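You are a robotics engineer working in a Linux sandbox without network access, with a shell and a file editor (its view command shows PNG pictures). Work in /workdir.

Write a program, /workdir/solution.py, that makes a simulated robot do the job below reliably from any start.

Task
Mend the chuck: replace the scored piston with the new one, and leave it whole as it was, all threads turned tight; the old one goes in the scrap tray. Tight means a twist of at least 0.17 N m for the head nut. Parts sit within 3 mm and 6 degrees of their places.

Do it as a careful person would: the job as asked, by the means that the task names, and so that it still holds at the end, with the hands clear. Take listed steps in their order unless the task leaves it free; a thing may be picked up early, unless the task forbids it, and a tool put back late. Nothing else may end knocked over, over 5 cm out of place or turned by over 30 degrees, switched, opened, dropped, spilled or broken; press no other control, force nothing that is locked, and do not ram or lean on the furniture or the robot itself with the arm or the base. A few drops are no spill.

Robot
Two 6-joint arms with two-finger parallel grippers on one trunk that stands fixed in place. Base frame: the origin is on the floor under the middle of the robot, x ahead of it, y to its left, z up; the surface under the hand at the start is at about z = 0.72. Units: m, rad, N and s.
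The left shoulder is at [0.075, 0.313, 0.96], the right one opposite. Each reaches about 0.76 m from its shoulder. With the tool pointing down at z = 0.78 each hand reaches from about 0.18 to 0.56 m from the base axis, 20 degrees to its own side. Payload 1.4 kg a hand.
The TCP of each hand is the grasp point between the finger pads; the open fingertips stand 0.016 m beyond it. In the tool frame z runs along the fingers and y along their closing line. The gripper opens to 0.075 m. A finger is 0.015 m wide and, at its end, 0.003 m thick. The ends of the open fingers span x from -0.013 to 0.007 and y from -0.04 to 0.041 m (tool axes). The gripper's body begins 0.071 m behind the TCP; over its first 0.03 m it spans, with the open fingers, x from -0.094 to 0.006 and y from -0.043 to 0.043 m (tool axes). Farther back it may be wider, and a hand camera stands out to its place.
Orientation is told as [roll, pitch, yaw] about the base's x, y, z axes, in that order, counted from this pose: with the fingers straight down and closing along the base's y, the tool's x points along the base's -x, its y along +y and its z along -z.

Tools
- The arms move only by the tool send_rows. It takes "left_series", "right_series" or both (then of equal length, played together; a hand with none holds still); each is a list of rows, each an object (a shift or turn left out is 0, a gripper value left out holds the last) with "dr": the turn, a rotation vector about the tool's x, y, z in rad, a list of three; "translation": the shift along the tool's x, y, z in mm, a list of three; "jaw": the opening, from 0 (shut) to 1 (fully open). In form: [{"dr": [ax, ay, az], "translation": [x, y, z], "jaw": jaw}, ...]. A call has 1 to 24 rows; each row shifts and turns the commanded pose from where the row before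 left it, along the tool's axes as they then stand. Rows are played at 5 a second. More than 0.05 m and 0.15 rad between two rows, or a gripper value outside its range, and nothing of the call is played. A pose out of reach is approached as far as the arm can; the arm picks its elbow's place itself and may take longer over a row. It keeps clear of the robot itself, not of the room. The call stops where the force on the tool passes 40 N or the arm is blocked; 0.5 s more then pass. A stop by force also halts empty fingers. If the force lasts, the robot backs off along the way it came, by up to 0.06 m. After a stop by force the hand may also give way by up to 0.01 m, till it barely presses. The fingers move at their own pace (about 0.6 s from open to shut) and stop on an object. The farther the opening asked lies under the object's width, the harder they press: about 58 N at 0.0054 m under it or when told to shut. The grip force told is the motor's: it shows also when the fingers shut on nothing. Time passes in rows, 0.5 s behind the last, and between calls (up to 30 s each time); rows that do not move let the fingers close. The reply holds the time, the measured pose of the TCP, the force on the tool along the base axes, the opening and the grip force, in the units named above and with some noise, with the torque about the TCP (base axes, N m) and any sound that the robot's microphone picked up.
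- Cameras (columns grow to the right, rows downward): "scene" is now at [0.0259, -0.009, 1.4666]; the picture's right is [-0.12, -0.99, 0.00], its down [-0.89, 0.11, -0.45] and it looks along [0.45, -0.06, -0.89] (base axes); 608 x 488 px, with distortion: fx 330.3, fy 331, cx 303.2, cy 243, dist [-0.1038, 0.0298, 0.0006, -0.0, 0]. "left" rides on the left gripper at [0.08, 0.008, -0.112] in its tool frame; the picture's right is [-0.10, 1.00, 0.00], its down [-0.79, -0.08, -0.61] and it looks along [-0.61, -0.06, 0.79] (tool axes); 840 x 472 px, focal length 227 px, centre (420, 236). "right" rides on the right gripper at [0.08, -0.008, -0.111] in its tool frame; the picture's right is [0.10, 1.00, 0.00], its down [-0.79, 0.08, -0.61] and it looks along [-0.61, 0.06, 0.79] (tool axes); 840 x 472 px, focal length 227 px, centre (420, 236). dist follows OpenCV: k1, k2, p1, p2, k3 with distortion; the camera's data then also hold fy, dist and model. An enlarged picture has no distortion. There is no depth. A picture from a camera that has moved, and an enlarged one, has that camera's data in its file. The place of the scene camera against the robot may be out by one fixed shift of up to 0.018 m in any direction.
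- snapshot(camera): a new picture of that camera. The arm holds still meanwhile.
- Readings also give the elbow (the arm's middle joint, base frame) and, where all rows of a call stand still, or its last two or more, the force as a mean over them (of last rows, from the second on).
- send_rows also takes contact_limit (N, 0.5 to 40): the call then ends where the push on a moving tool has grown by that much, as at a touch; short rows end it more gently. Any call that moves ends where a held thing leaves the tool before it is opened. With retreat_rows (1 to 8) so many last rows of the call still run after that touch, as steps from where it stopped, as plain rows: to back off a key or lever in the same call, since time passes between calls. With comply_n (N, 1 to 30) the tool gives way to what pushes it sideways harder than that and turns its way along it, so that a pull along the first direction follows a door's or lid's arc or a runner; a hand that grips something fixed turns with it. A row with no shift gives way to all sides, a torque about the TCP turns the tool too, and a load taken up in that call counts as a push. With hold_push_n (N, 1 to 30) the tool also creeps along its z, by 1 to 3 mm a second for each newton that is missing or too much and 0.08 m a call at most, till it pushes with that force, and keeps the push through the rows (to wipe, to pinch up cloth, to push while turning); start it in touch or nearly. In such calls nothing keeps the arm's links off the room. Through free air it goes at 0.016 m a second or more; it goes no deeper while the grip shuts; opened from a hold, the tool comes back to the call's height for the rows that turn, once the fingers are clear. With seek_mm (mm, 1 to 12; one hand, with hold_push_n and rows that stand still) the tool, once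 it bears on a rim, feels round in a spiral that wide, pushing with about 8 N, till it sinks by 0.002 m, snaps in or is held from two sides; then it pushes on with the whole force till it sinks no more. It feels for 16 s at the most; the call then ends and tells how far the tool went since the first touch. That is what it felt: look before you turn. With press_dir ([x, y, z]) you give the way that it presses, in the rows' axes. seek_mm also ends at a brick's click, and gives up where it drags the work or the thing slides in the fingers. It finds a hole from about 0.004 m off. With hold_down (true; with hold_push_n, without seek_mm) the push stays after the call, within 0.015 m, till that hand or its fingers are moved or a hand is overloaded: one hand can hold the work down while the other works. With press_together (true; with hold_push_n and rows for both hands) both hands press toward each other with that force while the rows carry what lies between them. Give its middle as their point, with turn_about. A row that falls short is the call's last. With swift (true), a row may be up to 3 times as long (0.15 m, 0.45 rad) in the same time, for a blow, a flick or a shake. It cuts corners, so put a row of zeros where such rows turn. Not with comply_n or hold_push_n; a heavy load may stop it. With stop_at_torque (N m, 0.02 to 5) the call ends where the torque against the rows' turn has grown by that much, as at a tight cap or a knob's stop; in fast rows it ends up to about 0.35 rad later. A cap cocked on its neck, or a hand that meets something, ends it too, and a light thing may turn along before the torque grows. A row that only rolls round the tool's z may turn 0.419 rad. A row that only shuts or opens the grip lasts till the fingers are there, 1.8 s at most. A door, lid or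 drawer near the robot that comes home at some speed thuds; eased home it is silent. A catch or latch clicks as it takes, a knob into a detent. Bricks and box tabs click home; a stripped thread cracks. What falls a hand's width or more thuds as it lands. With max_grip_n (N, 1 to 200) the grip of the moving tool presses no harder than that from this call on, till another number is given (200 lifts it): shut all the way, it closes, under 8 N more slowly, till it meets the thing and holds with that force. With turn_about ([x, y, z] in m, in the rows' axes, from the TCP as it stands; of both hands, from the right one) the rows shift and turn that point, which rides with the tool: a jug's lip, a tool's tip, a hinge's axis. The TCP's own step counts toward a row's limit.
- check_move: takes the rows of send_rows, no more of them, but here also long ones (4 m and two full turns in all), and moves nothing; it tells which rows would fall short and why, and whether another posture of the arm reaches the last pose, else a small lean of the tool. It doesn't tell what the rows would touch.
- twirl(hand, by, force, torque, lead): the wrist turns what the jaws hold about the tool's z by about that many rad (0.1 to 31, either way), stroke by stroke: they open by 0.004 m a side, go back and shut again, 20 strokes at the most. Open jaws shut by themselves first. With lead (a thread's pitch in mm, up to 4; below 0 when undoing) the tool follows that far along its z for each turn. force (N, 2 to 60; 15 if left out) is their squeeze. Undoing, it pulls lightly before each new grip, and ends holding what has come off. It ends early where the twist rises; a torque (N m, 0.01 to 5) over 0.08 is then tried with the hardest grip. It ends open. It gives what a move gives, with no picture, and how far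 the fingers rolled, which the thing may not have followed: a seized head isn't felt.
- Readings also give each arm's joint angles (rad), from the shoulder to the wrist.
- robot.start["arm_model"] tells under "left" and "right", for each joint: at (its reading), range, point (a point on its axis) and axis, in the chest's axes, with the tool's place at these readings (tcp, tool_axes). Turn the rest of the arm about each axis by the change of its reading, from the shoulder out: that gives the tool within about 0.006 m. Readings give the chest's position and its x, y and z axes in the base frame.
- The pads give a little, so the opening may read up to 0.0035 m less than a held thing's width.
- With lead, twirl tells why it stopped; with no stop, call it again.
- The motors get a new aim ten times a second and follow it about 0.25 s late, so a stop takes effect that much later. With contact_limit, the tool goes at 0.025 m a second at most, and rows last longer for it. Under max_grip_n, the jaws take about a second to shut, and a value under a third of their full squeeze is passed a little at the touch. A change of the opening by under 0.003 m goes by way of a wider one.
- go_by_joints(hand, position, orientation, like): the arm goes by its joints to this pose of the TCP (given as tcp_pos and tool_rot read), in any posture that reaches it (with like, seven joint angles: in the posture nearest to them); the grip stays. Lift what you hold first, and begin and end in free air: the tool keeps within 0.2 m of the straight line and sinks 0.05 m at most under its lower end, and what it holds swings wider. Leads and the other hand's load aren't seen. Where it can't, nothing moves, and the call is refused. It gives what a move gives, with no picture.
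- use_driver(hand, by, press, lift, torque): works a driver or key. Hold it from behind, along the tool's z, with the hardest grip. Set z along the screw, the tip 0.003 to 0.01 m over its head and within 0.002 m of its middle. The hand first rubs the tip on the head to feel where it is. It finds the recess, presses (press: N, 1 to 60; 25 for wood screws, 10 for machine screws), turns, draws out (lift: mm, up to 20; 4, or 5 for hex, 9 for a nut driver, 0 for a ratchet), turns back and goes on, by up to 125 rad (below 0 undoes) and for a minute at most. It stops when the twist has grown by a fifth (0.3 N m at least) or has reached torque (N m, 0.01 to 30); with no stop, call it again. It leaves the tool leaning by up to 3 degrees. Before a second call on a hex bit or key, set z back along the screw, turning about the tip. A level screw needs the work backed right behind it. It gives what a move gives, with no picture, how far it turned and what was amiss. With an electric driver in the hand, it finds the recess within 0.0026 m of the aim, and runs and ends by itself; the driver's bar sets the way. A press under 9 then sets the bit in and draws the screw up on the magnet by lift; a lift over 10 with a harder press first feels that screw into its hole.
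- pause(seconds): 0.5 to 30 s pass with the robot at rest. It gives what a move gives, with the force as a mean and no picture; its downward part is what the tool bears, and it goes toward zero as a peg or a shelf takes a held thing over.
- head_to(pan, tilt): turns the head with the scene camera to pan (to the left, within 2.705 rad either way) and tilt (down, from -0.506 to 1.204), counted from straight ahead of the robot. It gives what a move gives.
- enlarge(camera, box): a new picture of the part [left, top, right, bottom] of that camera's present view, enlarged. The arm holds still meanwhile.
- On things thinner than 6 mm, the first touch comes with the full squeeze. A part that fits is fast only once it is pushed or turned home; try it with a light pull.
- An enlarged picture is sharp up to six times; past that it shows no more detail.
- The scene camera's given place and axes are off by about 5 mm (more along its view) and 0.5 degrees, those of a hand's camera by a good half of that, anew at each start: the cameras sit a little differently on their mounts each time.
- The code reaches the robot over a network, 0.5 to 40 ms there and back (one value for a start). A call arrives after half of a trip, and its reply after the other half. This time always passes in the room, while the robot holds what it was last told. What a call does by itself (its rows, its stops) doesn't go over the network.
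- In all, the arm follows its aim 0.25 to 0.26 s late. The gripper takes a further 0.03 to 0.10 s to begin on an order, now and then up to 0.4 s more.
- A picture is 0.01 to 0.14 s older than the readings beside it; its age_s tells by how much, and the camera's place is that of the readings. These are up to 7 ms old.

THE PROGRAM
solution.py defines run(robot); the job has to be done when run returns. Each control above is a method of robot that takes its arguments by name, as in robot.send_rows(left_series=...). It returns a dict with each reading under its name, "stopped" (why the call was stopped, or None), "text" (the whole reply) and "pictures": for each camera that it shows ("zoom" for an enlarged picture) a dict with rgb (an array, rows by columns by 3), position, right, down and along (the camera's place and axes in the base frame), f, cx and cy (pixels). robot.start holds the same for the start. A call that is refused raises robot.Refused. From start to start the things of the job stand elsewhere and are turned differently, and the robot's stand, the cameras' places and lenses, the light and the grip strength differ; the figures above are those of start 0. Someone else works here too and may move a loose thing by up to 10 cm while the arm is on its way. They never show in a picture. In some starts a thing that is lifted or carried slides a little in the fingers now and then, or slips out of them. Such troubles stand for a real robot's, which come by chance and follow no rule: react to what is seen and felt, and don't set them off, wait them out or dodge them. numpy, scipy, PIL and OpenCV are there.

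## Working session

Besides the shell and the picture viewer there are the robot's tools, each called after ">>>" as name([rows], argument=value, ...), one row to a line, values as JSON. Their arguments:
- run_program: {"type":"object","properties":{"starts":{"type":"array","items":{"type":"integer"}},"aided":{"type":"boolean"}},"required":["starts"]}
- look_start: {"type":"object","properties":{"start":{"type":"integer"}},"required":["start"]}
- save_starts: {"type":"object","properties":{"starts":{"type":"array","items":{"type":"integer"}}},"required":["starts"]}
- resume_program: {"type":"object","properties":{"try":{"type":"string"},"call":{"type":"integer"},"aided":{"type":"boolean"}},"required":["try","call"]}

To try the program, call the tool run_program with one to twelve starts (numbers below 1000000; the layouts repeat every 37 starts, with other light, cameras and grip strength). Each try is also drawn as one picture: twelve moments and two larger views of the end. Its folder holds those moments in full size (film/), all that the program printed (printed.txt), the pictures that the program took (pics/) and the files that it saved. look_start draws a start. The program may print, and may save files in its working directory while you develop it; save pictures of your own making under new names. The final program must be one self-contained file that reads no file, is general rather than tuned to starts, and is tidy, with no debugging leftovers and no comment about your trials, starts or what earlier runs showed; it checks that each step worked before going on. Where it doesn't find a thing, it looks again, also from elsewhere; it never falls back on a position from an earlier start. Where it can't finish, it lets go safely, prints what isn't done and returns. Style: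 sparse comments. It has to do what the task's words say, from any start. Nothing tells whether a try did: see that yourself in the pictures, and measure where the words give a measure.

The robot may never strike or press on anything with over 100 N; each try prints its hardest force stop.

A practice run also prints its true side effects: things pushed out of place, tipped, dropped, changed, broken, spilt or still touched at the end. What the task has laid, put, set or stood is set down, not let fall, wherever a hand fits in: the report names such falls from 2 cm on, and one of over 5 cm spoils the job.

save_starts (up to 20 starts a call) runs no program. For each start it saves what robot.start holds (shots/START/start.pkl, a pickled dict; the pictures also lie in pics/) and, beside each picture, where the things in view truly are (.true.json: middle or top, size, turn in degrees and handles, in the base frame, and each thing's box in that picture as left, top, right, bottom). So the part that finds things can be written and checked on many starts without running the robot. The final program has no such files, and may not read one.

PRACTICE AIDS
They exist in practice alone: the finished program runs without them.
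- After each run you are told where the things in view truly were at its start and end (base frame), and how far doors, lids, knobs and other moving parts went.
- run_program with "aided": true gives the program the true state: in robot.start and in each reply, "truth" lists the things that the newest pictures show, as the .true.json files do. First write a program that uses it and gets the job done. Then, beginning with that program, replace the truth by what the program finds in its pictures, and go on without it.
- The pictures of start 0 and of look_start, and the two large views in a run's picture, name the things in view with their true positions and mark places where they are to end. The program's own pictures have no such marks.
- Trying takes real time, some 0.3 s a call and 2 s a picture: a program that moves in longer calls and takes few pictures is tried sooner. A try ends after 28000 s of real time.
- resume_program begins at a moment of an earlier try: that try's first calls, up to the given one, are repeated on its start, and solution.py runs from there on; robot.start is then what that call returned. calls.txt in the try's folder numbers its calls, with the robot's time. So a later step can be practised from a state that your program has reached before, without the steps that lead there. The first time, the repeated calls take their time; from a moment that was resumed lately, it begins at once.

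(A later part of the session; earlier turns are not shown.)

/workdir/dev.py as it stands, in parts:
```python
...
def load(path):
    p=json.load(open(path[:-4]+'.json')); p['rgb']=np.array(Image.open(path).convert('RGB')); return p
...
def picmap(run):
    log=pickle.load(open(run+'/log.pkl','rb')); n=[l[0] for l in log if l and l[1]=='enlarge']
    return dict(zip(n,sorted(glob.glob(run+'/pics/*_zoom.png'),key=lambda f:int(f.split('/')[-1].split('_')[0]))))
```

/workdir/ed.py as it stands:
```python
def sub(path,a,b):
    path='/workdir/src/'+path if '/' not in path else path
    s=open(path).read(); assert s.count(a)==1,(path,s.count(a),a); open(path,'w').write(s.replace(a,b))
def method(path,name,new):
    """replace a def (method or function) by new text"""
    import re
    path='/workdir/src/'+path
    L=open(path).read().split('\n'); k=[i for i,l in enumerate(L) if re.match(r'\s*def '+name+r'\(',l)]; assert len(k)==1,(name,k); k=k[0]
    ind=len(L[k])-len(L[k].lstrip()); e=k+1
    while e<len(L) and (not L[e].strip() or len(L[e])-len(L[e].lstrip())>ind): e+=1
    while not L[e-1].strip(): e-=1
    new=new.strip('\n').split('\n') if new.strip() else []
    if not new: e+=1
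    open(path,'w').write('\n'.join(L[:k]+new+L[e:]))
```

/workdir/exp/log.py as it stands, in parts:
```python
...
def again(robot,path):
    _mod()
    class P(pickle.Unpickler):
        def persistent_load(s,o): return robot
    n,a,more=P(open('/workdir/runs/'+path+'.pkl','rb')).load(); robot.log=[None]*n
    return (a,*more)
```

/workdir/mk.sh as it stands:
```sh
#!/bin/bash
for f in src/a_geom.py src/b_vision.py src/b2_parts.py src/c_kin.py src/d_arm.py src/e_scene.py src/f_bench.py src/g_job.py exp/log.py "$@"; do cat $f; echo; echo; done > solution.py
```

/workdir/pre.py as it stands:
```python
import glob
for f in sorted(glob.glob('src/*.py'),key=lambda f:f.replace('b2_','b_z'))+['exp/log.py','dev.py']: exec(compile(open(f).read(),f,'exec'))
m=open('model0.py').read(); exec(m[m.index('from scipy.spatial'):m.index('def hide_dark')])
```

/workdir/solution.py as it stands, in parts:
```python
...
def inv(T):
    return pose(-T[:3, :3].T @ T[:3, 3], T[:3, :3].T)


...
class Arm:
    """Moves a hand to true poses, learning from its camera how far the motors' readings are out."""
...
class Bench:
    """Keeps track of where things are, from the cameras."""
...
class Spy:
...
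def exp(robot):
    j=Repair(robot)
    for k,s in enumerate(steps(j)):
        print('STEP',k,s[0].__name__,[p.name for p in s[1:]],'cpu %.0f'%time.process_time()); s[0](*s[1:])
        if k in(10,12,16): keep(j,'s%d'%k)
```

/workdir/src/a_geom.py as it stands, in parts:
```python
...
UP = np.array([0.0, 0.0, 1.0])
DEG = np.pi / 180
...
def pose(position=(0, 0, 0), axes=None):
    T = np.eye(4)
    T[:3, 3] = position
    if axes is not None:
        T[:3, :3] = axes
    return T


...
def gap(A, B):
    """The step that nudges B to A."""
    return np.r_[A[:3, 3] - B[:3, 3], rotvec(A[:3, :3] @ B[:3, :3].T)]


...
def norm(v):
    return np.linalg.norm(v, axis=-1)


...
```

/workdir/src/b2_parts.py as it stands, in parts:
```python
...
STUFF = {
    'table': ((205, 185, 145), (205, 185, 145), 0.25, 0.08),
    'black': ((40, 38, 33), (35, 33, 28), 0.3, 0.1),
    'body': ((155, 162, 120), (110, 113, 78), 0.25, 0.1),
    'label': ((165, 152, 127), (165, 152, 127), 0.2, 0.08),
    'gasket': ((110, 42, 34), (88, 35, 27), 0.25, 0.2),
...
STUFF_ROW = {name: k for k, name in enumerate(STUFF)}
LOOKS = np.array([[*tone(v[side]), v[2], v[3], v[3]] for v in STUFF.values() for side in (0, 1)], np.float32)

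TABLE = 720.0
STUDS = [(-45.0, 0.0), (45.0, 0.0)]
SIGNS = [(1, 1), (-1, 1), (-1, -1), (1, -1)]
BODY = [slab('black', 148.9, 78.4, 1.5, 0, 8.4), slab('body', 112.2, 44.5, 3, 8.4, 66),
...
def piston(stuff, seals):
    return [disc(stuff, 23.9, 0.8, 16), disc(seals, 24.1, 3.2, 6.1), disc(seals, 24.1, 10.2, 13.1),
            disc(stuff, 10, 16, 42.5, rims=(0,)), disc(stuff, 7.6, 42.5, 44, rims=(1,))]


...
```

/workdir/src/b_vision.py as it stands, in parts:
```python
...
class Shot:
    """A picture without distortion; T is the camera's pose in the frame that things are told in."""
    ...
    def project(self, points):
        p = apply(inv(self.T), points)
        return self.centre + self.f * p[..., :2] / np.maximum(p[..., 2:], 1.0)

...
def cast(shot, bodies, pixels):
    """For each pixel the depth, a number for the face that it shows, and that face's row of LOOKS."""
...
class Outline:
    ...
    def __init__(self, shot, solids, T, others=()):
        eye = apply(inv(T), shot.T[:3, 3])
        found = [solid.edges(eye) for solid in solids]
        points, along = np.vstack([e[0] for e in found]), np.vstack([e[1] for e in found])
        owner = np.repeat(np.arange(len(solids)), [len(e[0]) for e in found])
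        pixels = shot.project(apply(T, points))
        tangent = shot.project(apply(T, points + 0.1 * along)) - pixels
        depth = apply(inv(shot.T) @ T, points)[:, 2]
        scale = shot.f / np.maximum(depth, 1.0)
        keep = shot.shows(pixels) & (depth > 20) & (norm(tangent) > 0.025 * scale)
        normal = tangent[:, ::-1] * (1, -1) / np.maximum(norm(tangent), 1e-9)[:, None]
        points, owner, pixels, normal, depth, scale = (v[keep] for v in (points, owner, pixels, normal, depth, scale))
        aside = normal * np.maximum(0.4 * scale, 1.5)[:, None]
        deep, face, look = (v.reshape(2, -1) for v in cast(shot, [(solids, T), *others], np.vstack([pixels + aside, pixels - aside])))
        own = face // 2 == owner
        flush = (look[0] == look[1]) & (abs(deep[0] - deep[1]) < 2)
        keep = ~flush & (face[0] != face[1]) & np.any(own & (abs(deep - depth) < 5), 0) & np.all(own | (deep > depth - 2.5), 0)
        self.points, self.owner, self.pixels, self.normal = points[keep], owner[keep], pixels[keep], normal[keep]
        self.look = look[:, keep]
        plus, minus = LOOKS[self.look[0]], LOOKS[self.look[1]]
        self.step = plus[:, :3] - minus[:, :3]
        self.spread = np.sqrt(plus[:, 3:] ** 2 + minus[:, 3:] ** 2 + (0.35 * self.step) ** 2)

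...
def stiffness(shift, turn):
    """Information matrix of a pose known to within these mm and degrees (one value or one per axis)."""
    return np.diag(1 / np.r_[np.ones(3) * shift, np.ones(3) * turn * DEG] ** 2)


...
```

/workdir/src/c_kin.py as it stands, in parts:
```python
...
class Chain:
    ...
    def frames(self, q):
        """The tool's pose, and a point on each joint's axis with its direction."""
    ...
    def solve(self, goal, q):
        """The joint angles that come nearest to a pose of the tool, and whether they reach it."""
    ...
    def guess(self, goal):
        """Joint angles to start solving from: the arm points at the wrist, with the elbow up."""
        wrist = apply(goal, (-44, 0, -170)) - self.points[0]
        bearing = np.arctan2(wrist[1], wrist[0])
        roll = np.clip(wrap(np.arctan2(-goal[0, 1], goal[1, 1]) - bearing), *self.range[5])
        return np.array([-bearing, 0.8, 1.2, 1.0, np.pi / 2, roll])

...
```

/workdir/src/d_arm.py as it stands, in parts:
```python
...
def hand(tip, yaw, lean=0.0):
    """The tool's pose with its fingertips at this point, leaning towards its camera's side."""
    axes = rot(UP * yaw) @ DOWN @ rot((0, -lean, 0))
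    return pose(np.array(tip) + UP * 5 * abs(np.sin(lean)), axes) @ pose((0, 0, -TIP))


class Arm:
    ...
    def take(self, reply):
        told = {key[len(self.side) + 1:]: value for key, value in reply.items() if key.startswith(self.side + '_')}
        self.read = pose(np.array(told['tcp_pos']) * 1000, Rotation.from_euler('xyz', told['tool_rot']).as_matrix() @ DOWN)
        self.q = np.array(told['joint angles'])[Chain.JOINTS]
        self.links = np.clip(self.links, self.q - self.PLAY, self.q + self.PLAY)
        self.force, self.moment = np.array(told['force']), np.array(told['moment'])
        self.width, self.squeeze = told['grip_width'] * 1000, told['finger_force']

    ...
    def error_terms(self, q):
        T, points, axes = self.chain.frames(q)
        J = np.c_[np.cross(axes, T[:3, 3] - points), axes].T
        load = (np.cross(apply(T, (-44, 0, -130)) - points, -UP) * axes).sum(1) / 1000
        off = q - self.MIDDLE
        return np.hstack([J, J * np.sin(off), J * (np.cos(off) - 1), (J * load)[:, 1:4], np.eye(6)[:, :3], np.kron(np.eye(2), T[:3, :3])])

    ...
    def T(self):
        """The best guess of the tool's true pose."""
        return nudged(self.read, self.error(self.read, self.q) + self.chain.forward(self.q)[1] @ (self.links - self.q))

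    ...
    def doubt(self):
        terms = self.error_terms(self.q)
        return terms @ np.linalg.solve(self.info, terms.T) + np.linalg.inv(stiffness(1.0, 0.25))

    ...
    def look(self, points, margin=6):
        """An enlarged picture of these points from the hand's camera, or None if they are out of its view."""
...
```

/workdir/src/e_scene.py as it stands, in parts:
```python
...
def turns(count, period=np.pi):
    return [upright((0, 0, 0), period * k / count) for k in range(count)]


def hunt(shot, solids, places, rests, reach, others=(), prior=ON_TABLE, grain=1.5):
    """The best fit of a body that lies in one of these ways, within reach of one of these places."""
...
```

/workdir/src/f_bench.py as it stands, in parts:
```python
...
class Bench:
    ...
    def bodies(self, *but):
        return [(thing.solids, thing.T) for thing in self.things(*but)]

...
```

View /tmp/m.png

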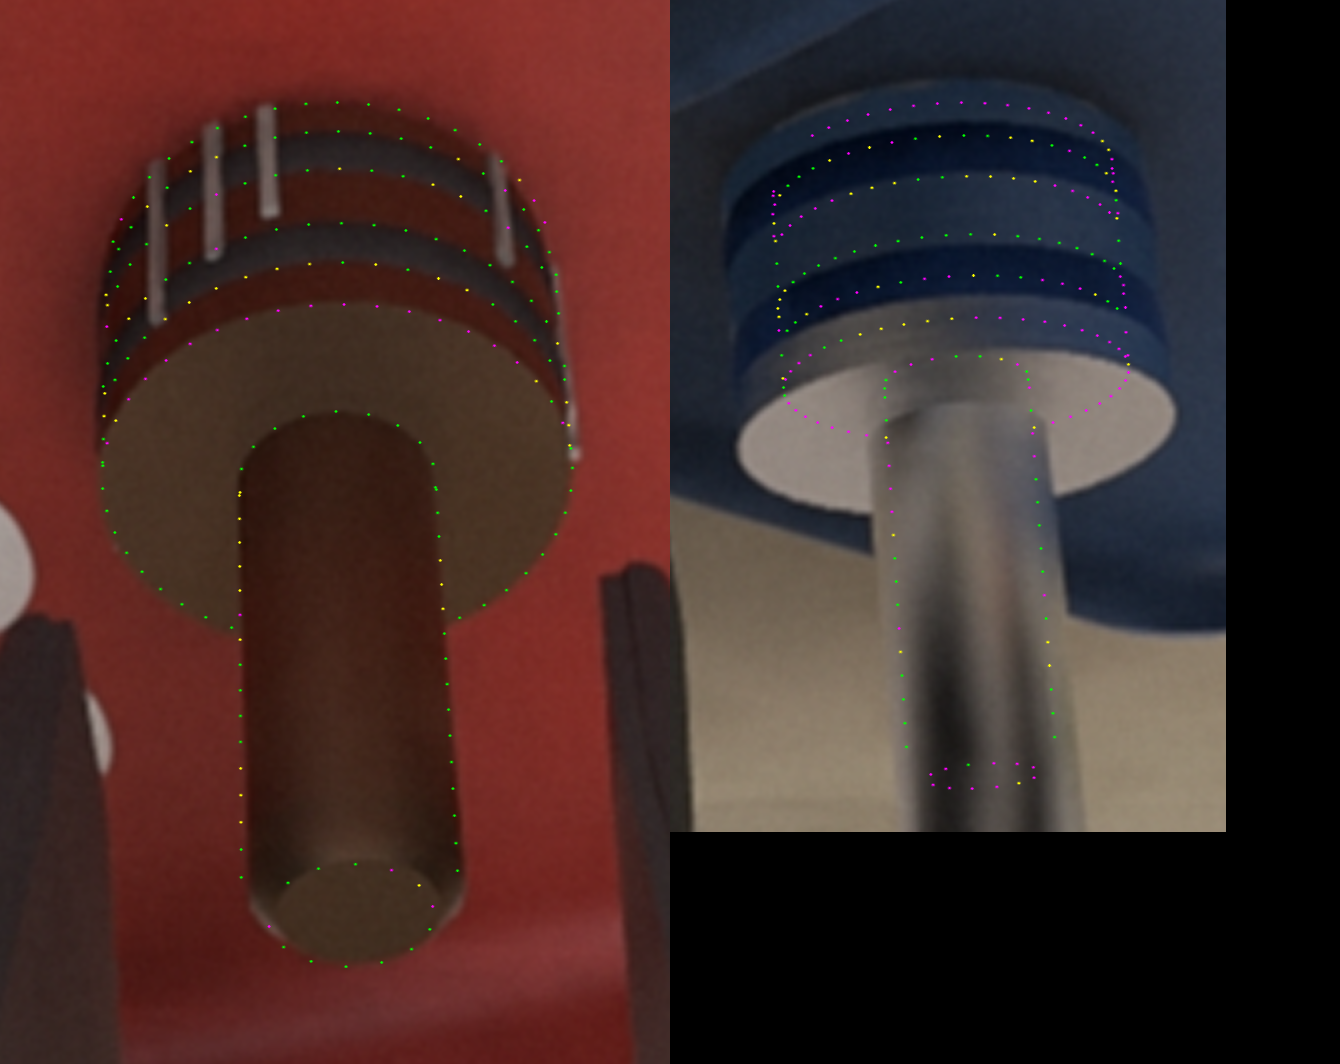

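```bash
cd /workdir && python3 - <<'E'
exec(open('ed.py').read())
sub('b_vision.py',"""        plus, minus = LOOKS[self.look[0]], LOOKS[self.look[1]]
""","""        floor = cast(shot, others, shot.project(T[None, :3, 3]))[2][0]
        plus, minus = (LOOKS + np.outer(SHINE, TINTS[floor]))[self.look]
""")
sub('b2_parts.py',"""for v in STUFF.values() for side in (0, 1)], np.float32)
""","""for v in STUFF.values() for side in (0, 1)], np.float32)
# The sides of bare metal take on the colour of a tray that it stands in.
SHINE = np.array([side * (name in ('mirror', 'rust', 'brass')) for name in STUFF for side in (0, 1)])
TINTS = (LOOKS - LOOKS[0]) * (1, 1, 1, 0, 0, 0) * np.repeat([name in ('red', 'blue') for name in STUFF], 2)[:, None]
""")
E
cat > t12.py <<'E'
exec(open('pre.py').read())
class R: pass
r=R(); j,=again(r,'016_start3/s12')
log=pickle.load(open('runs/016_start3/log.pkl','rb')); pm=picmap('runs/016_start3')
a=j.arm; ims=[]
for n,part in((251,j.old),(253,j.new)):
  a.take(log[n-2][3]); p=load(pm[n]); s=Shot(p,a.T@a.mount); print(np.sqrt(np.diag(a.doubt()))/U)
  if n==253: j.stock.T=pose((0,-5,18))@j.stock.T
  for rod in ('mirror','steel'):
   S=part.solids if n==251 else part.solids[:3]+piston(rod,'ring')[3:]
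   for z in (0,8,16,24):
    f=hunt(s,S,[np.r_[part.T[:2,3],724+z]],turns(1),24,j.bodies(part),stiffness((30,30,4),(.1,.1,20))); print(rod,z,f.score,f.count,f.T[:3,3])
r=R(); j,=again(r,'016_start6/s12'); print(np.sqrt(np.diag(j.arms[1].doubt()))/U)
E
python3 t12.py
```

```text
[1.79 1.56 1.13 0.27 0.27 0.33]
mirror 0 0.5612594260852782 208 [437.18 -46.36 731.97]
mirror 8 0.56177217170964 208 [437.18 -46.36 731.98]
mirror 16 0.5614711469248928 208 [437.18 -46.36 731.98]
mirror 24 0.5612910210272173 208 [437.18 -46.36 731.98]
steel 0 0.5612594260852782 208 [437.18 -46.36 731.97]
steel 8 0.56177217170964 208 [437.18 -46.36 731.98]
steel 16 0.5614711469248928 208 [437.18 -46.36 731.98]
steel 24 0.5612910210272173 208 [437.18 -46.36 731.98]
[4.29 2.29 1.6  0.34 0.28 0.47]
mirror 0 0.27155367383260354 73 [ 391.63 -330.33  731.83]
mirror 8 0.5728878149363203 207 [ 368.93 -281.82  743.83]
mirror 16 0.5739298373078356 206 [ 368.94 -281.84  743.82]
mirror 24 0.47171760293745774 186 [ 370.72 -285.41  739.11]
steel 0 0.3961941774371064 34 [ 388.44 -327.42  717.82]
steel 8 0.5958695295060951 206 [ 368.77 -281.49  744.  ]
steel 16 0.5985640791710735 206 [ 368.78 -281.51  743.99]
steel 24 0.4903107253073519 186 [ 370.65 -285.23  739.2 ]
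[2.64 6.16 1.43 0.27 0.3  0.71]
```

```bash
cd /workdir && ls shots | wc -l && cat > replay.py <<'E'
"""Replays a run's own solution.py against its logged replies."""
import sys,os,types,pickle,glob,json,io,contextlib
import numpy as np
from PIL import Image
class End(BaseException): pass
class Tape:
    class Refused(Exception): pass
    def __init__(s,run,until=None):
        s.run=run='/workdir/runs/'+run; s.tape=pickle.load(open(run+'/log.pkl','rb')); s.n=0; s.until=until or len(s.tape)
        f=run+'/start.pkl'
        s.start=pickle.load(open(f if os.path.exists(f) else '/workdir/shots/%s/start.pkl'%run.split('start')[-1],'rb'))
        s.pics=dict(zip([l[0] for l in s.tape if l[1]=='enlarge'],sorted(glob.glob(run+'/pics/*_zoom.png'),key=lambda f:int(f.split('/')[-1].split('_')[0]))))
    def __getattr__(s,name):
        def f(**k):
            if s.n>=s.until: raise End()
            l=s.tape[s.n]; s.n+=1
            if l[1]!=name: print('DIVERGED',l[0],l[1],name,file=sys.stderr); raise End()
            r=dict(l[3])
            if name=='enlarge':
                p=json.load(open(s.pics[l[0]][:-4]+'.json')); p['rgb']=np.array(Image.open(s.pics[l[0]]).convert('RGB')); r['pictures']={'zoom':p}
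            return r
        return f
def module(run):
    m=types.ModuleType('sol'); sys.modules['sol']=m
    exec(compile(open('/workdir/runs/'+run+'/solution.py').read(),'solution.py','exec'),m.__dict__)
    m.keep=lambda *a:None
    return m
def play(m,run,until=None):
    t=Tape(run,until); s=m.Spy(t); jobs=[]; init=m.Bench.__init__
    def hook(j,r): jobs.append(j); init(j,r)
    m.Bench.__init__=hook; out=io.StringIO()
    with contextlib.redirect_stdout(out):
        try: m.exp(s)
        except End: pass
        except m.Trouble: pass
    m.Bench.__init__=init
    return jobs[0],out.getvalue()
E
cat > t13.py <<'E'
from replay import *
run=sys.argv[1]; m=module(run); rec=[]; L=m.Arm.learn; S=m.Bench.see
def learn(a,true,doubt): rec.append(dict(k='fix',n=len(a.robot.log),side=a.side,read=a.read,q=a.q,links=a.links,true=true,doubt=doubt)); L(a,true,doubt)
def see(j,a,t,reach):
    ok=S(j,a,t,reach)
    if ok and t not in j.nuts: rec.append(dict(k='see',n=len(a.robot.log),side=a.side,read=a.read,q=a.q,links=a.links,rel=m.inv(a.T)@t.T,name=t.name))
    return ok
m.Arm.learn=learn; m.Bench.see=see
j,out=play(m,run); print(run,len(j.robot.log),len(rec))
pickle.dump((rec,j.chuck.T),open('/workdir/runs/'+run+'/rec.pkl','wb'))
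E
(python3 t13.py 016_start3; python3 t13.py 016_start6) & (python3 t13.py 016_start1; python3 t13.py 016_start23); wait
```

```text
37
016_start3 253 26
016_start1 703 48
016_start6 612 56
016_start23 303 19solution.py:255: RuntimeWarning: invalid value encountered in subtract
  flush = (look[0] == look[1]) & (abs(deep[0] - deep[1]) < 2)
```

```bash
cd /workdir && cat > t14.py <<'E'
exec(open('pre.py').read())
class R: pass
def test(run,side,skip=(),D=None,extra=None,verbose=True):
    rec,C=pickle.load(open('runs/'+run+'/rec.pkl','rb')); r=R(); r.start=pickle.load(open('shots/%s/start.pkl'%run.split('start')[-1],'rb'))
    if D is not None: Arm.DOUBT=D
    a=Arm(r,side); out=[]
    for e in rec:
        if e['side']!=side or e['n'] in skip: continue
        a.read,a.q,a.links=e['read'],e['q'],e['links']
        if e['k']=='fix':
            d=e['doubt']
            if extra:
                lever=np.eye(6); lever[:3,3:]=np.cross(np.eye(3),C[:3,3]+UP*60-a.T[:3,3]).T; b=np.linalg.inv(lever); d=d+b@np.linalg.inv(stiffness(*extra))@b.T
            out.append(gap(e['true'],a.T)/U); a.learn(e['true'],d)
        else:
            T=a.T@e['rel']
            if norm(T[:2,3]-C[:2,3])>170 and verbose: print('   ',e['n'],e['name'],T[:3,3],'sig',np.sqrt(np.diag(a.doubt()))[:3])
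    if verbose:
        print(run,side,'rms',np.sqrt((np.array(out[6:])**2).mean(0)))
        e=a.errors; print('   off',e[:6]/DEG,'sin',e[6:12]/DEG,'cos',e[12:18]/DEG,'sag',e[18:21]/DEG,'base',e[21:24],'tool',e[24:]/U)
    return out
if __name__=='__main__':
  for run,side,skip in(('016_start3','left',(213,221)),('016_start6','left',()),('016_start6','right',()),('016_start1','right',()),('016_start23','left',())): test(run,side,skip)
E
python3 t14.py
```

```text
    236 scrap tray [429.77 -39.83 725.28] sig [1.9  1.65 1.45]
    251 scored piston [434.85 -44.93 729.55] sig [1.89 1.66 1.55]
016_start3 left rms [0.8  0.65 0.68 0.22 0.16 0.2 ]
   off [-0.72 -0.52 -0.15  4.1  -2.27  3.61] sin [-0.03  0.22 -0.02 -0.03  0.11  0.05] cos [ 0.07 -0.14  0.25 -0.19 -0.01  0.04] sag [-0.77  1.66  0.94] base [14.87 14.   -5.11] tool [ 0.06 -0.05 -0.09  0.04  0.14 -0.03]
    229 scored piston [383.94  -8.55 722.95] sig [1.23 1.15 1.04]
    271 new piston [358.39 -87.5  721.91] sig [1.53 1.27 1.13]
016_start6 left rms [0.48 0.87 0.72 0.23 0.18 0.17]
   off [ 1.   -0.82  1.1   1.9   2.18  0.16] sin [ 0.51  0.22 -0.4  -0.42 -0.52  0.01] cos [ 0.08 -0.35 -0.2  -0.15 -0.06  0.11] sag [-0.23  1.06  1.  ] base [14.16  0.56 -1.34] tool [-0.32  0.15 -0.08  0.01  0.06 -0.01]
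    250 scored piston [384.67  -7.59 719.57] sig [2.42 2.11 1.82]
    258 scrap tray [ 560.26 -226.82  714.08] sig [2.55 6.28 1.4 ]
    268 scored piston [ 562.13 -227.79  720.24] sig [2.64 6.16 1.43]
016_start6 right rms nan
   off [-1.04  0.24 -0.62 -1.2  -1.36 -2.19] sin [ 0.44  0.56  0.19  0.42 -0.33 -0.15] cos [-0.29 -0.21  0.21  0.09 -0.11 -0.59] sag [ 0.56  0.03 -0.08] base [-11.79  -0.14  -0.49] tool [ 0.54  0.38 -0.04 -0.05 -0.04 -0.04]
    284 scrap tray [ 266.26 -296.48  719.12] sig [2.05 1.23 1.51]
    293 scored piston [ 266.06 -295.35  724.02] sig [2.05 1.23 1.5 ]
    296 new piston [ 367.41 -225.1   721.68] sig [1.16 1.06 1.1 ]
016_start1 right rms [0.76 0.63 0.78 0.21 0.25 0.17]
   off [-0.04 -0.32 -0.67  1.18  1.3  -2.28] sin [ 0.63  0.24  0.11 -0.18  0.02  0.03] cos [ 0.26  0.44 -0.24  0.38  0.18  0.08] sag [0.62 1.21 1.42] base [-0.95  5.19 -2.6 ] tool [ 0.17 -0.04 -1.19 -0.11  0.16 -0.02]
    269 jaw head [464.87 247.82 722.28] sig [1.14 1.14 1.1 ]
016_start23 left rms [0.76 0.64 0.52 0.23 0.22 0.14]
   off [-0.11 -0.78 -0.46 -2.32  2.08  0.23] sin [ 0.15  0.14  0.09 -0.21  0.02 -0.04] cos [-0.55  0.76 -0.15  0.15 -0.23 -0.12] sag [1.57 0.98 0.93] base [-10.98  -0.44  -0.59] tool [-0.2  -0.26 -1.8   0.02  0.06  0.01]/workdir/t14.py:19: RuntimeWarning: Mean of empty slice.
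  print(run,side,'rms',np.sqrt((np.array(out[6:])**2).mean(0)))
numpy/_core/_methods.py:144: RuntimeWarning: invalid value encountered in scalar divide
  ret = ret.dtype.type(ret / rcount)
```

```bash
cd /workdir && cat > t15.py <<'E'
exec(open('pre.py').read())
for run,Ct in(('016_start3',(485,228)),('016_start6',(485,228)),('016_start1',(504,-111)),('016_start23',(535,78))):
    rec,C=pickle.load(open('runs/'+run+'/rec.pkl','rb')); sh=np.r_[C[:2,3]-Ct,0,0,0,0]; print(run,sh[:2]); last=None
    for e in rec:
        r=e['read']
        if last is not None and norm(gap(r,last)/[30,30,30,.3,.3,.3])<1: continue
        if e['k']=='fix':
            if e['n']>300: continue
            print(' ',e['n'],e['side'][0],r[:3,3].round(),np.degrees(e['q']).round(),((gap(e['true'],r)-sh)/U).round(1))
        else:
            z=(r@e['rel'])[2,3]; print(' ',e['n'],e['side'][0],r[:3,3].round(),np.degrees(e['q']).round(),e['name'],'dz %.1f'%(720-z))
        last=r
E
python3 t15.py
```

```text
016_start3 [-1.23  8.89]
  26 l [461. 241. 913.] [ 8. 29. 82. 57. 90. -0.] [-2.5  2.9 -0.6 -2.3  4.3  3.8]
  28 l [467. 230. 885.] [ 7. 36. 78. 61. 94. 40.] [-0.4  2.7  1.1 -2.3  3.7  4. ]
  30 l [470. 224. 886.] [ 15.  37.  77.  61.  91. -43.] [-3.8  7.7 -1.5 -1.5  4.   4.3]
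  32 l [460. 231. 885.] [ 11.  11. 121.  10.  94.  -1.] [-1.5  3.  -9.9 -3.2  4.3  2.1]
  34 l [464. 223. 878.] [ 11.  31.  88.  56. 104.  78.] [ 0.7  4.4 -1.3 -2.2  3.   3.7]
  36 l [463. 231. 901.] [ 10.  19. 102.  35.  85. -21.] [-3.6  4.1 -5.5 -2.7  4.7  3. ]
  38 l [489. 264. 868.] [  11.   32.   90.   55.   92. -110.] [-3.7  8.9 -4.2 -1.8  3.9  4.3]
  90 l [390. 229. 755.] [ 20.  33. 120.  24.  92. -73.] [-1.8 10.  -3.8 -0.9  4.   4.2]
  98 l [488. 169. 866.] [  23.   36.   85.   56.   92. -109.] [-2.4 13.3 -4.1 -0.5  4.3  4.2]
  149 l [386. 162. 758.] [ 30.  37. 110.  30.  92. -55.] [-0.8 13.  -3.2 -0.3  3.8  4. ]
  160 l [490. 222. 854.] [ 17.  39.  81.  56.  92. -77.] [-4.7  8.3 -2.8 -1.1  3.9  4. ]
  163 l [488. 218. 821.] [ 17.  42.  84.  50.  92. -77.] [-3.5 11.3 -2.1 -1.2  3.8  4.2]
  172 l [432. 371. 754.] [ -8.  45.  96.  36.  92. -12.] [ 1.  -3.3 -0.3 -3.5  3.1  4.1]
  179 l [431. 370. 788.] [ -8.  41.  95.  41.  93. -12.] jaw head dz -1.0
  181 l [486. 220. 852.] [12. 39. 81. 48. 93. -1.] [-2.1  5.5 -1.  -2.2  4.1  3.8]
  184 l [485. 224. 816.] [11. 41. 86. 41. 93. -1.] [-1.8  3.8 -0.9 -2.2  3.9  3.7]
  192 l [381. 300. 757.] [ -2.  28. 124.  23. 100.  76.] [ 3.5 -0.1 -0.7 -2.8  2.8  4.3]
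  201 l [489. 217. 853.] [ 17.  39.  81.  56.  92. -76.] [-2.9 10.7 -3.1 -1.1  4.   4.5]
  204 l [488. 219. 810.] [ 17.  42.  86.  48.  92. -77.] [-3.   8.9 -2.8 -1.3  4.1  4.2]
  213 l [586. 249. 731.] [ 1. 74. 43. 60. 92. 87.] [ 7.2  6.3  7.2 -2.3  2.   4.2]
  223 l [480. 222. 849.] [12. 32. 93. 37. 93. -1.] [-2.3  6.1 -3.5 -2.6  4.2  3.6]
  227 l [483. 225. 814.] [11. 35. 97. 30. 93. -1.] [-1.8  3.8 -3.  -2.5  4.1  3.3]
  236 l [422. -64. 804.] [46. 55. 64. 43. 93. -1.] scrap tray dz -8.4
016_start6 [0.87 1.26]
  24 l [463. 237. 911.] [ 9. 30. 81. 57. 90. -0.] [-0.6  1.4 -1.6  2.5  2.4 -0.3]
  26 l [465. 231. 888.] [ 5. 37. 77. 63. 89. 42.] [-0.8  0.2 -1.1  2.3  2.3 -0.8]
  28 l [464. 226. 885.] [ 13.  37.  77.  62.  87. -41.] [-0.   3.3  0.5  2.7  1.8 -0.4]
  30 l [459. 232. 884.] [  9.  11. 120.  12.  88.   0.] [-1.3  1.3 -6.2  2.   2.4  0.4]
  32 l [465. 228. 878.] [  8.  31.  87.  58. 100.  80.] [-1.1  0.9 -1.6  2.2  1.9 -0.8]
  34 l [461. 234. 900.] [  7.  19. 101.  37.  80. -20.] [-1.6  1.3 -4.4  2.3  2.3  0.1]
  36 l [486. 271. 866.] [   8.   31.   91.   56.   88. -114.] [-0.3  0.7 -0.8  2.5  2.2 -0.8]
  86 l [383. 224. 752.] [ 19.  33. 119.  25.  88. -72.] [ 0.8  5.   2.   2.8  1.4 -0.8]
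  96 l [485. 179. 867.] [  20.   34.   86.   57.   88. -114.] [ 0.7  4.4 -0.1  3.1  1.4 -0.6]
  149 l [385. 295. 757.] [ -8.  31. 121.  25.  88.  72.] [-1.7 -0.  -1.7  1.7  2.5 -0.6]
  158 l [484. 223. 848.] [ 15.  40.  81.  57.  88. -75.] [ 0.2  3.2  1.3  2.8  1.9 -0.7]
  161 l [485. 227. 816.] [ 14.  42.  84.  51.  88. -75.] [ 0.1  1.5  1.6  2.9  1.7 -0.9]
  168 l [432. 377. 751.] [-11.  46.  94.  38.  88. -11.] [-0.2 -2.3  0.3  1.4  3.  -0.6]
  173 l [436. 376. 790.] [-11.  43.  90.  46.  88. -11.] jaw head dz -0.3
  175 l [483. 223. 851.] [ 9. 39. 81. 49. 88.  0.] [-1.   0.9 -1.   2.4  2.5 -0.5]
  179 l [486. 229. 816.] [ 9. 42. 84. 43. 88.  0.] [-1.1  0.8 -0.5  2.4  2.2 -0.4]
  186 l [380. 162. 759.] [ 23.  34. 114.  22.  85. -19.] [ 0.3  6.1  0.7  3.3  1.6 -0.3]
  194 l [486. 228. 849.] [ 14.  40.  81.  57.  88. -75.] [ 0.4  1.2  0.6  2.7  2.  -0.7]
  197 l [486. 224. 806.] [ 15.  43.  85.  49.  88. -75.] [ 0.4  3.4  1.   2.7  2.  -0.5]
  205 l [430.  81. 748.] [27. 55. 77. 45. 88. 28.] [ 0.5  4.8  0.4  3.5  1.4 -0.6]
  213 l [482. 231. 850.] [ 9. 33. 92. 38. 88. -0.] [-1.4  0.8 -1.4  2.3  2.2 -0.1]
  216 l [482. 227. 814.] [ 9. 36. 96. 31. 88.  0.] [-1.1  1.8 -1.5  2.4  2.3  0. ]
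  223 l [378. -14. 775.] [44. 44. 92. 27. 89.  1.] [ 0.7  7.8 -0.9  3.7  0.3 -0.2]
  237 r [391. 118. 915.] [52. 51. 48. 58. 90.  0.] [-4.7  0.9 -0.7  1.3 -0.5  1.7]
  239 r [375.  80. 887.] [ 50.  48.  57.  59.  86. -14.] [-5.6  2.  -1.8  1.5 -0.5  1.6]
  241 r [372.  84. 887.] [52. 49. 56. 60. 96. 16.] [-5.3  1.3 -2.   1.3 -0.1  1.3]
  243 r [448. 170. 874.] [51. 60. 43. 40. 91.  1.] [-4.5  0.7 -2.2  0.9 -1.1  2.3]
  245 r [401. 110. 878.] [ 49.  57.  43.  62.  77. -33.] [-4.8  1.5 -2.1  1.7 -0.7  1.6]
  247 r [420. 146. 898.] [52. 60. 35. 57. 98. 13.] [-4.3 -0.2 -2.   0.9 -0.5  1.7]
  250 r [385. -15. 801.] [42. 41. 89. 36. 91.  1.] scored piston dz -1.2
  258 r [ 571. -221.  808.] [ 9. 62. 48. 56. 92.  2.] scrap tray dz 2.0
  271 l [356. -95. 800.] [53. 50. 73. 38. 89.  1.] new piston dz -3.7
  279 l [483. 226. 834.] [ 9. 34. 94. 34. 88.  0.] [-1.1  2.4 -1.7  2.3  2.3 -0.1]
  289 l [428.  79. 757.] [27. 54. 77. 46. 88. 27.] [ 0.9  5.  -0.2  3.5  1.4 -0.6]
  300 l [485. 226. 845.] [ 15.  40.  81.  57.  88. -75.] [ 0.8  3.3  0.2  2.9  1.8 -0.6]
  312 l [382. 162. 765.] [ 23.  33. 114.  23.  85. -18.] guide bush dz 1.5
  332 l [433. 378. 783.] [-11.  42.  93.  43.  88. -11.] jaw head dz 0.7
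016_start1 [-2.22 -0.  ]
  27 r [ 482. -121.  913.] [23. 43. 61. 65. 90. -0.] [-1.  -0.3  0.3 -2.   0.3  2. ]
  29 r [ 485. -117.  886.] [ 26.  54.  47.  76.  87. -40.] [ 1.8 -1.9  0.3 -1.5  0.1  2. ]
  31 r [ 488. -120.  888.] [19. 53. 48. 76. 90. 43.] [-2.2 -0.1 -0.5 -1.3  0.3  2.4]
  33 r [ 479. -119.  877.] [ 23.  23. 105.  16.  88.   1.] [ 0.1 -1.9 -2.3 -2.7 -0.1  1. ]
  35 r [ 430. -150.  876.] [ 20.  27.  94.  50.  73. -59.] [ 1.2 -0.3  0.3 -1.6 -0.2  2.2]
  37 r [ 481. -117.  898.] [24. 32. 83. 43. 96. 21.] [-0.7 -2.1 -0.4 -2.2  0.5  1.7]
  39 r [534. -74. 867.] [ 28.  63.  34.  76. 110.  75.] [-2.4 -1.6 -0.5 -2.   0.9  2. ]
  120 r [395. -87. 755.] [ 34.  36. 113.  13. 104.  42.] [ 0.6 -1.1 -1.  -2.7  0.3  1.5]
  129 r [ 476. -146.  865.] [ 14.  38.  81.  61.  89. 104.] [-2.5  1.1 -0.5 -1.2  0.1  2.4]
  202 r [ 366. -152.  752.] [ 31.  37. 111.  31.  89. -53.] [ 3.6 -0.5  0.6 -1.6 -0.   2.1]
  211 r [ 502. -112.  852.] [ 23.  49.  63.  55.  85. -19.] [ 0.  -0.7  0.3 -2.   0.1  2.1]
  214 r [ 501. -112.  819.] [ 23.  51.  67.  49.  85. -19.] [ 0.9 -2.   0.1 -1.9  0.2  2. ]
  222 r [475.  10. 753.] [36. 68. 50. 49. 87. -6.] [ 1.5 -2.8 -2.1 -1.9 -0.3  2.3]
  229 r [478.   8. 793.] [36. 66. 45. 57. 87. -6.] jaw head dz -1.9
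  231 r [ 503. -113.  848.] [22. 55. 54. 63. 89.  2.] [-0.5 -0.4 -0.2 -1.9  0.1  2.2]
  236 r [ 502. -110.  816.] [23. 56. 59. 56. 89.  2.] [ 0.2 -2.8 -1.2 -1.9  0.1  1.9]
  243 r [ 448. -246.  756.] [ 6. 43. 99. 30. 91. 21.] [-0.8 -1.2 -0.  -1.3  0.4  2. ]
  253 r [ 501. -110.  849.] [ 23.  50.  63.  56.  84. -19.] [ 0.4 -2.1 -0.5 -2.   0.   1.9]
  256 r [ 502. -113.  807.] [ 23.  52.  68.  48.  84. -19.] [ 0.1 -1.  -0.2 -1.8  0.2  2.1]
  263 r [ 580. -185.  754.] [ 12.  73.  39.  56.  82. -30.] [ 0.2 -2.1 -0.5 -1.7  0.8  2.2]
  272 r [ 499. -109.  854.] [23. 45. 70. 49. 89.  2.] [ 0.1 -2.2  0.3 -2.1  0.2  1.6]
  276 r [ 501. -112.  811.] [22. 48. 75. 41. 89.  2.] [-0.1 -1.7  0.2 -2.2  0.1  1.7]
  284 r [ 270. -291.  803.] [  1.   0. 148.  29. 103.  82.] scrap tray dz 0.0
  295 r [ 366. -222.  797.] [ 13.  19. 127.  18.  88.   1.] [-1.4 -3.6  0.9 -1.7  0.   1.9]
  320 r [ 580. -185.  756.] [ 12.  74.  38.  57.  83. -29.] gasket dz 0.4
  350 r [ 450. -247.  767.] [ 6. 41. 98. 32. 91. 21.] guide bush dz 1.3
  372 r [476.   9. 791.] [36. 64. 49. 54. 87. -6.] jaw head dz -0.6
016_start23 [2.52 5.38]
  23 l [495.  98. 912.] [25. 47. 53. 66. 90. -0.] [-0.7 -3.9  3.1  0.8 -2.9  0.9]
  25 l [480. 109. 885.] [21. 54. 47. 77. 92. 42.] [-0.6 -4.2  0.9  0.9 -3.2  0.3]
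  27 l [480. 107. 884.] [ 26.  54.  46.  78.  83. -44.] [-0.3 -3.2  1.9  1.  -3.3  0.6]
  29 l [513.  95. 872.] [24. 34. 89. 25. 88. -1.] [-3.  -4.5  5.8  0.4 -2.8  1.1]
  31 l [496.  95. 875.] [ 24.  56.  45.  80. 102.  79.] [ 0.1 -3.7  1.9  0.8 -3.2  0.5]
  33 l [515.  95. 892.] [ 23.  46.  60.  56.  80. -20.] [-1.8 -4.3  3.4  0.9 -2.9  0.8]
  35 l [536. 133. 864.] [ 16.  63.  34.  82.  66. -81.] [-2.1 -2.3  1.1  1.4 -3.   0.3]
  116 l [440. 104. 758.] [ 27.  41. 103.  17.  88.  -1.] [-0.6 -3.9  3.6  0.5 -3.4  0.9]
  125 l [537.  46. 863.] [ 22.  65.  33.  70.  59. -63.] [-1.7 -3.4  1.2  1.1 -2.9  0.8]
  243 l [439. 169. 749.] [ 18.  34. 122.  -6.  88.  -1.] [-2.3 -3.3  6.5  0.6 -2.8  1. ]
  252 l [536.  84. 850.] [ 16.  61.  46.  72.  76. 106.] [-1.8 -3.1  0.4  1.3 -3.   0.3]
  255 l [537.  84. 818.] [ 16.  62.  51.  66.  76. 106.] [-1.4 -2.9  0.7  1.3 -3.2  0.3]
  262 l [468. 244. 754.] [ 6. 71. 49. 74. 87.  6.] [-0.6 -2.5 -2.7  1.4 -3.2 -0.2]
  269 l [468. 242. 796.] [ 6. 70. 41. 84. 87.  6.] jaw head dz -5.4
  277 l [532.  86. 813.] [24. 60. 52. 53. 88. -1.] [-1.6 -4.4  2.6  0.7 -3.1  0.8]
  286 l [438.  27. 755.] [35. 52. 82. 31. 88. -1.] [-0.9 -6.1  2.8  0.7 -3.1  0.9]
  295 l [536.  84. 851.] [ 16.  61.  46.  73.  76. 106.] [-1.3 -2.  -0.5  1.2 -3.   0.4]
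  298 l [537.  84. 809.] [ 16.  62.  52.  64.  76. 106.] [-1.2 -2.4 -0.2  1.3 -2.9  0.5]
```

```bash
cd /workdir && cat > t16.py <<'E'
exec(open('pre.py').read())
import os
from scipy.optimize import minimize
class R: pass
def terms(a,q):
    A=a.error_terms(q)[:,:30]; T=a.chain.frames(q)[0]; r=T[:3,3]-a.chain.points[0]
    tilt=np.array([np.r_[np.cross(e,r),e] for e in np.eye(3)[:2]]).T
    return np.hstack([A,tilt])
def data(run,side,skip=()):
    rec,C=pickle.load(open('runs/'+run+'/rec.pkl','rb')); r=R(); f='runs/'+run+'/start.pkl'; r.start=pickle.load(open(f if os.path.exists(f) else 'shots/%s/start.pkl'%run.split('start')[-1],'rb'))
    a=Arm(r,side); out=[]; last=None
    for e in rec:
        if e['side']!=side or e['n'] in skip: continue
        A=terms(a,e['q']); play=A[:,:6]@(e['links']-e['q'])
        if e['k']=='fix':
            if any(norm(gap(e['read'],o[4])/[25,25,25,.2,.2,.2])<1 for o in out): continue
            lever=np.eye(6); lever[:3,3:]=np.cross(np.eye(3),C[:3,3]+UP*60-e['read'][:3,3]).T
            out.append((A,gap(e['true'],e['read'])-play,e['doubt'],np.linalg.inv(lever),e['read'],e))
        elif norm(e['read'][:2,3]-C[:2,3])>200:
            P=e['read']@e['rel']; z=720+4*(e['name']=='scored piston' and rec[[x is e for x in rec].index(True)-1].get('name')=='scrap tray')
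            z=e.get('z',z); d=P[:3,3]-e['read'][:3,3]; h=np.r_[0,0,1,np.cross(d,UP)]
            out.append(((h@A)[None],np.array([z-P[2,3]-h@play]),None,None,e['read'],e))
    s=np.sign(a.chain.points[0][1])
    W=np.mean([terms(a,a.chain.solve(g,a.chain.guess(g))[0])[:3] for g in [hand((x,s*y,800),0) for x in(300,450) for y in(0,150,300)]],0)
    return out,W
names='q1 q23 q456 sin cos sag basexy basez tool toolrot tilt sp sr cp cr meanxy meanz sagmean'.split()
def prior(h,W):
    D=np.r_[h[0]*DEG,[h[1]*DEG]*2,[h[2]*DEG]*3,[h[3]*DEG]*6,[h[4]*DEG]*6,[h[5]*DEG]*3,h[6],h[6],h[7],[h[8]]*3,[h[9]*DEG]*3,[h[10]*DEG]*2]
    m=np.zeros(32); m[18:21]=h[17]*DEG; I=np.diag(1/D**2); I2=I+W.T@np.diag(1/np.array([h[15],h[15],h[16]])**2)@W
    return np.linalg.solve(I2,I@m),np.linalg.inv(I2)
def nll(h,verbose=False):
    tot=0
    for key,(out,W) in DS.items():
        m,P=prior(h,W)
        for A,y,d,b,_,e in out:
            N=np.eye(1)*1.2**2 if d is None else d+np.linalg.inv(stiffness(h[11],h[12]))+b@np.linalg.inv(stiffness(h[13],h[14]))@b.T
            S=A@P@A.T+N; v=y-A@m; tot+=.5*(v@np.linalg.solve(S,v)+np.linalg.slogdet(S)[1])
            if verbose and d is None: print('  ',key,e['name'],e['read'][:3,3].round(),'%.1f +- %.1f'%(v[0],np.sqrt(S[0,0])))
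            K=P@A.T@np.linalg.inv(S); m=m+K@v; P=P-K@A@P
        if verbose>1: print(key,m[:6]/DEG,m[21:24],m[30:]/DEG)
    return tot
if __name__=='__main__':
  DS={(r,s):data(r,s,k) for r,s,k in(('016_start3','left',(213,221)),('016_start6','left',()),('016_start6','right',()),('016_start1','right',()),('016_start23','left',()))}
  h0=np.array([2.5,2.5,2.5,1,1,1.5,15,3,1.2,.25,.001,.7,.15,.01,.01,100,100,.001]); print(nll(h0,1))
  h1=np.array([1,1,2.5,.7,.7,1,20,15,1,.2,.3,.7,.15,.2,.15,9,3,1]); print(nll(h1,1))
  r=minimize(lambda x:nll(h1*np.exp(x))+.5*(x@x),np.zeros(len(h1)),method='L-BFGS-B',options=dict(maxiter=30)); h=h1*np.exp(r.x); print(dict(zip(names,h.round(2).tolist())),nll(h,2))
E
python3 t16.py
```

```text
   ('016_start3', 'left') scrap tray [422. -64. 804.] -5.2 +- 1.7
   ('016_start3', 'left') scored piston [428. -62. 782.] -2.8 +- 1.5
   ('016_start6', 'left') scored piston [378. -14. 797.] -1.9 +- 1.2
   ('016_start6', 'left') new piston [356. -95. 800.] -1.3 +- 1.3
   ('016_start6', 'right') scored piston [385. -15. 801.] 0.5 +- 2.0
   ('016_start6', 'right') scrap tray [ 571. -221.  808.] 5.9 +- 1.5
   ('016_start6', 'right') scored piston [ 562. -222.  797.] 1.4 +- 1.4
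   ('016_start1', 'right') scrap tray [ 270. -291.  803.] 0.8 +- 1.7
   ('016_start1', 'right') scored piston [ 271. -290.  801.] -0.5 +- 1.5
-1078.2413086578126
   ('016_start3', 'left') scrap tray [422. -64. 804.] -3.1 +- 1.7
   ('016_start3', 'left') scored piston [428. -62. 782.] -1.7 +- 1.5
   ('016_start6', 'left') scored piston [378. -14. 797.] -2.1 +- 1.4
   ('016_start6', 'left') new piston [356. -95. 800.] -0.9 +- 1.5
   ('016_start6', 'right') scored piston [385. -15. 801.] -0.3 +- 1.8
   ('016_start6', 'right') scrap tray [ 571. -221.  808.] 3.7 +- 2.2
   ('016_start6', 'right') scored piston [ 562. -222.  797.] -1.0 +- 1.6
   ('016_start1', 'right') scrap tray [ 270. -291.  803.] -0.1 +- 1.8
   ('016_start1', 'right') scored piston [ 271. -290.  801.] -0.9 +- 1.5
-1109.7342057472854
   ('016_start3', 'left') scrap tray [422. -64. 804.] -1.4 +- 1.4
   ('016_start3', 'left') scored piston [428. -62. 782.] -1.3 +- 1.4
('016_start3', 'left') [-0.68  0.2  -0.73  4.55 -2.48  3.67] [14.61 14.36 -6.81] [-0.06 -1.4 ]
   ('016_start6', 'left') scored piston [378. -14. 797.] -1.3 +- 1.3
   ('016_start6', 'left') new piston [356. -95. 800.] -0.1 +- 1.3
('016_start6', 'left') [ 1.11 -0.14  0.15  2.2   2.43  0.2 ] [12.41  1.49 -0.81] [-0.36 -0.69]
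   ('016_start6', 'right') scored piston [385. -15. 801.] -0.9 +- 1.4
   ('016_start6', 'right') scrap tray [ 571. -221.  808.] -0.5 +- 2.0
   ('016_start6', 'right') scored piston [ 562. -222.  797.] -2.3 +- 1.5
('016_start6', 'right') [-0.71 -0.07 -0.25 -1.75 -2.21 -1.74] [-9.05 -1.67 -0.73] [-0.29 -0.98]
   ('016_start1', 'right') scrap tray [ 270. -291.  803.] -0.8 +- 1.3
   ('016_start1', 'right') scored piston [ 271. -290.  801.] -1.5 +- 1.3
('016_start1', 'right') [-0.14 -0.43 -0.7   1.31  0.85 -2.31] [-0.76  5.24 -2.16] [-0.32 -0.29]
('016_start23', 'left') [-0.01  0.04 -0.43 -2.32  1.99  0.38] [-9.62  0.2   0.07] [-0.29 -1.02]
{'q1': 0.72, 'q23': 0.56, 'q456': 2.5, 'sin': 0.29, 'cos': 0.12, 'sag': 0.49, 'basexy': 15.68, 'basez': 4.96, 'tool': 0.21, 'toolrot': 0.05, 'tilt': 0.74, 'sp': 0.46, 'sr': 0.07, 'cp': 0.19, 'cr': 0.03, 'meanxy': 5.77, 'meanz': 0.95, 'sagmean': 1.48} -1233.0380494738602
```

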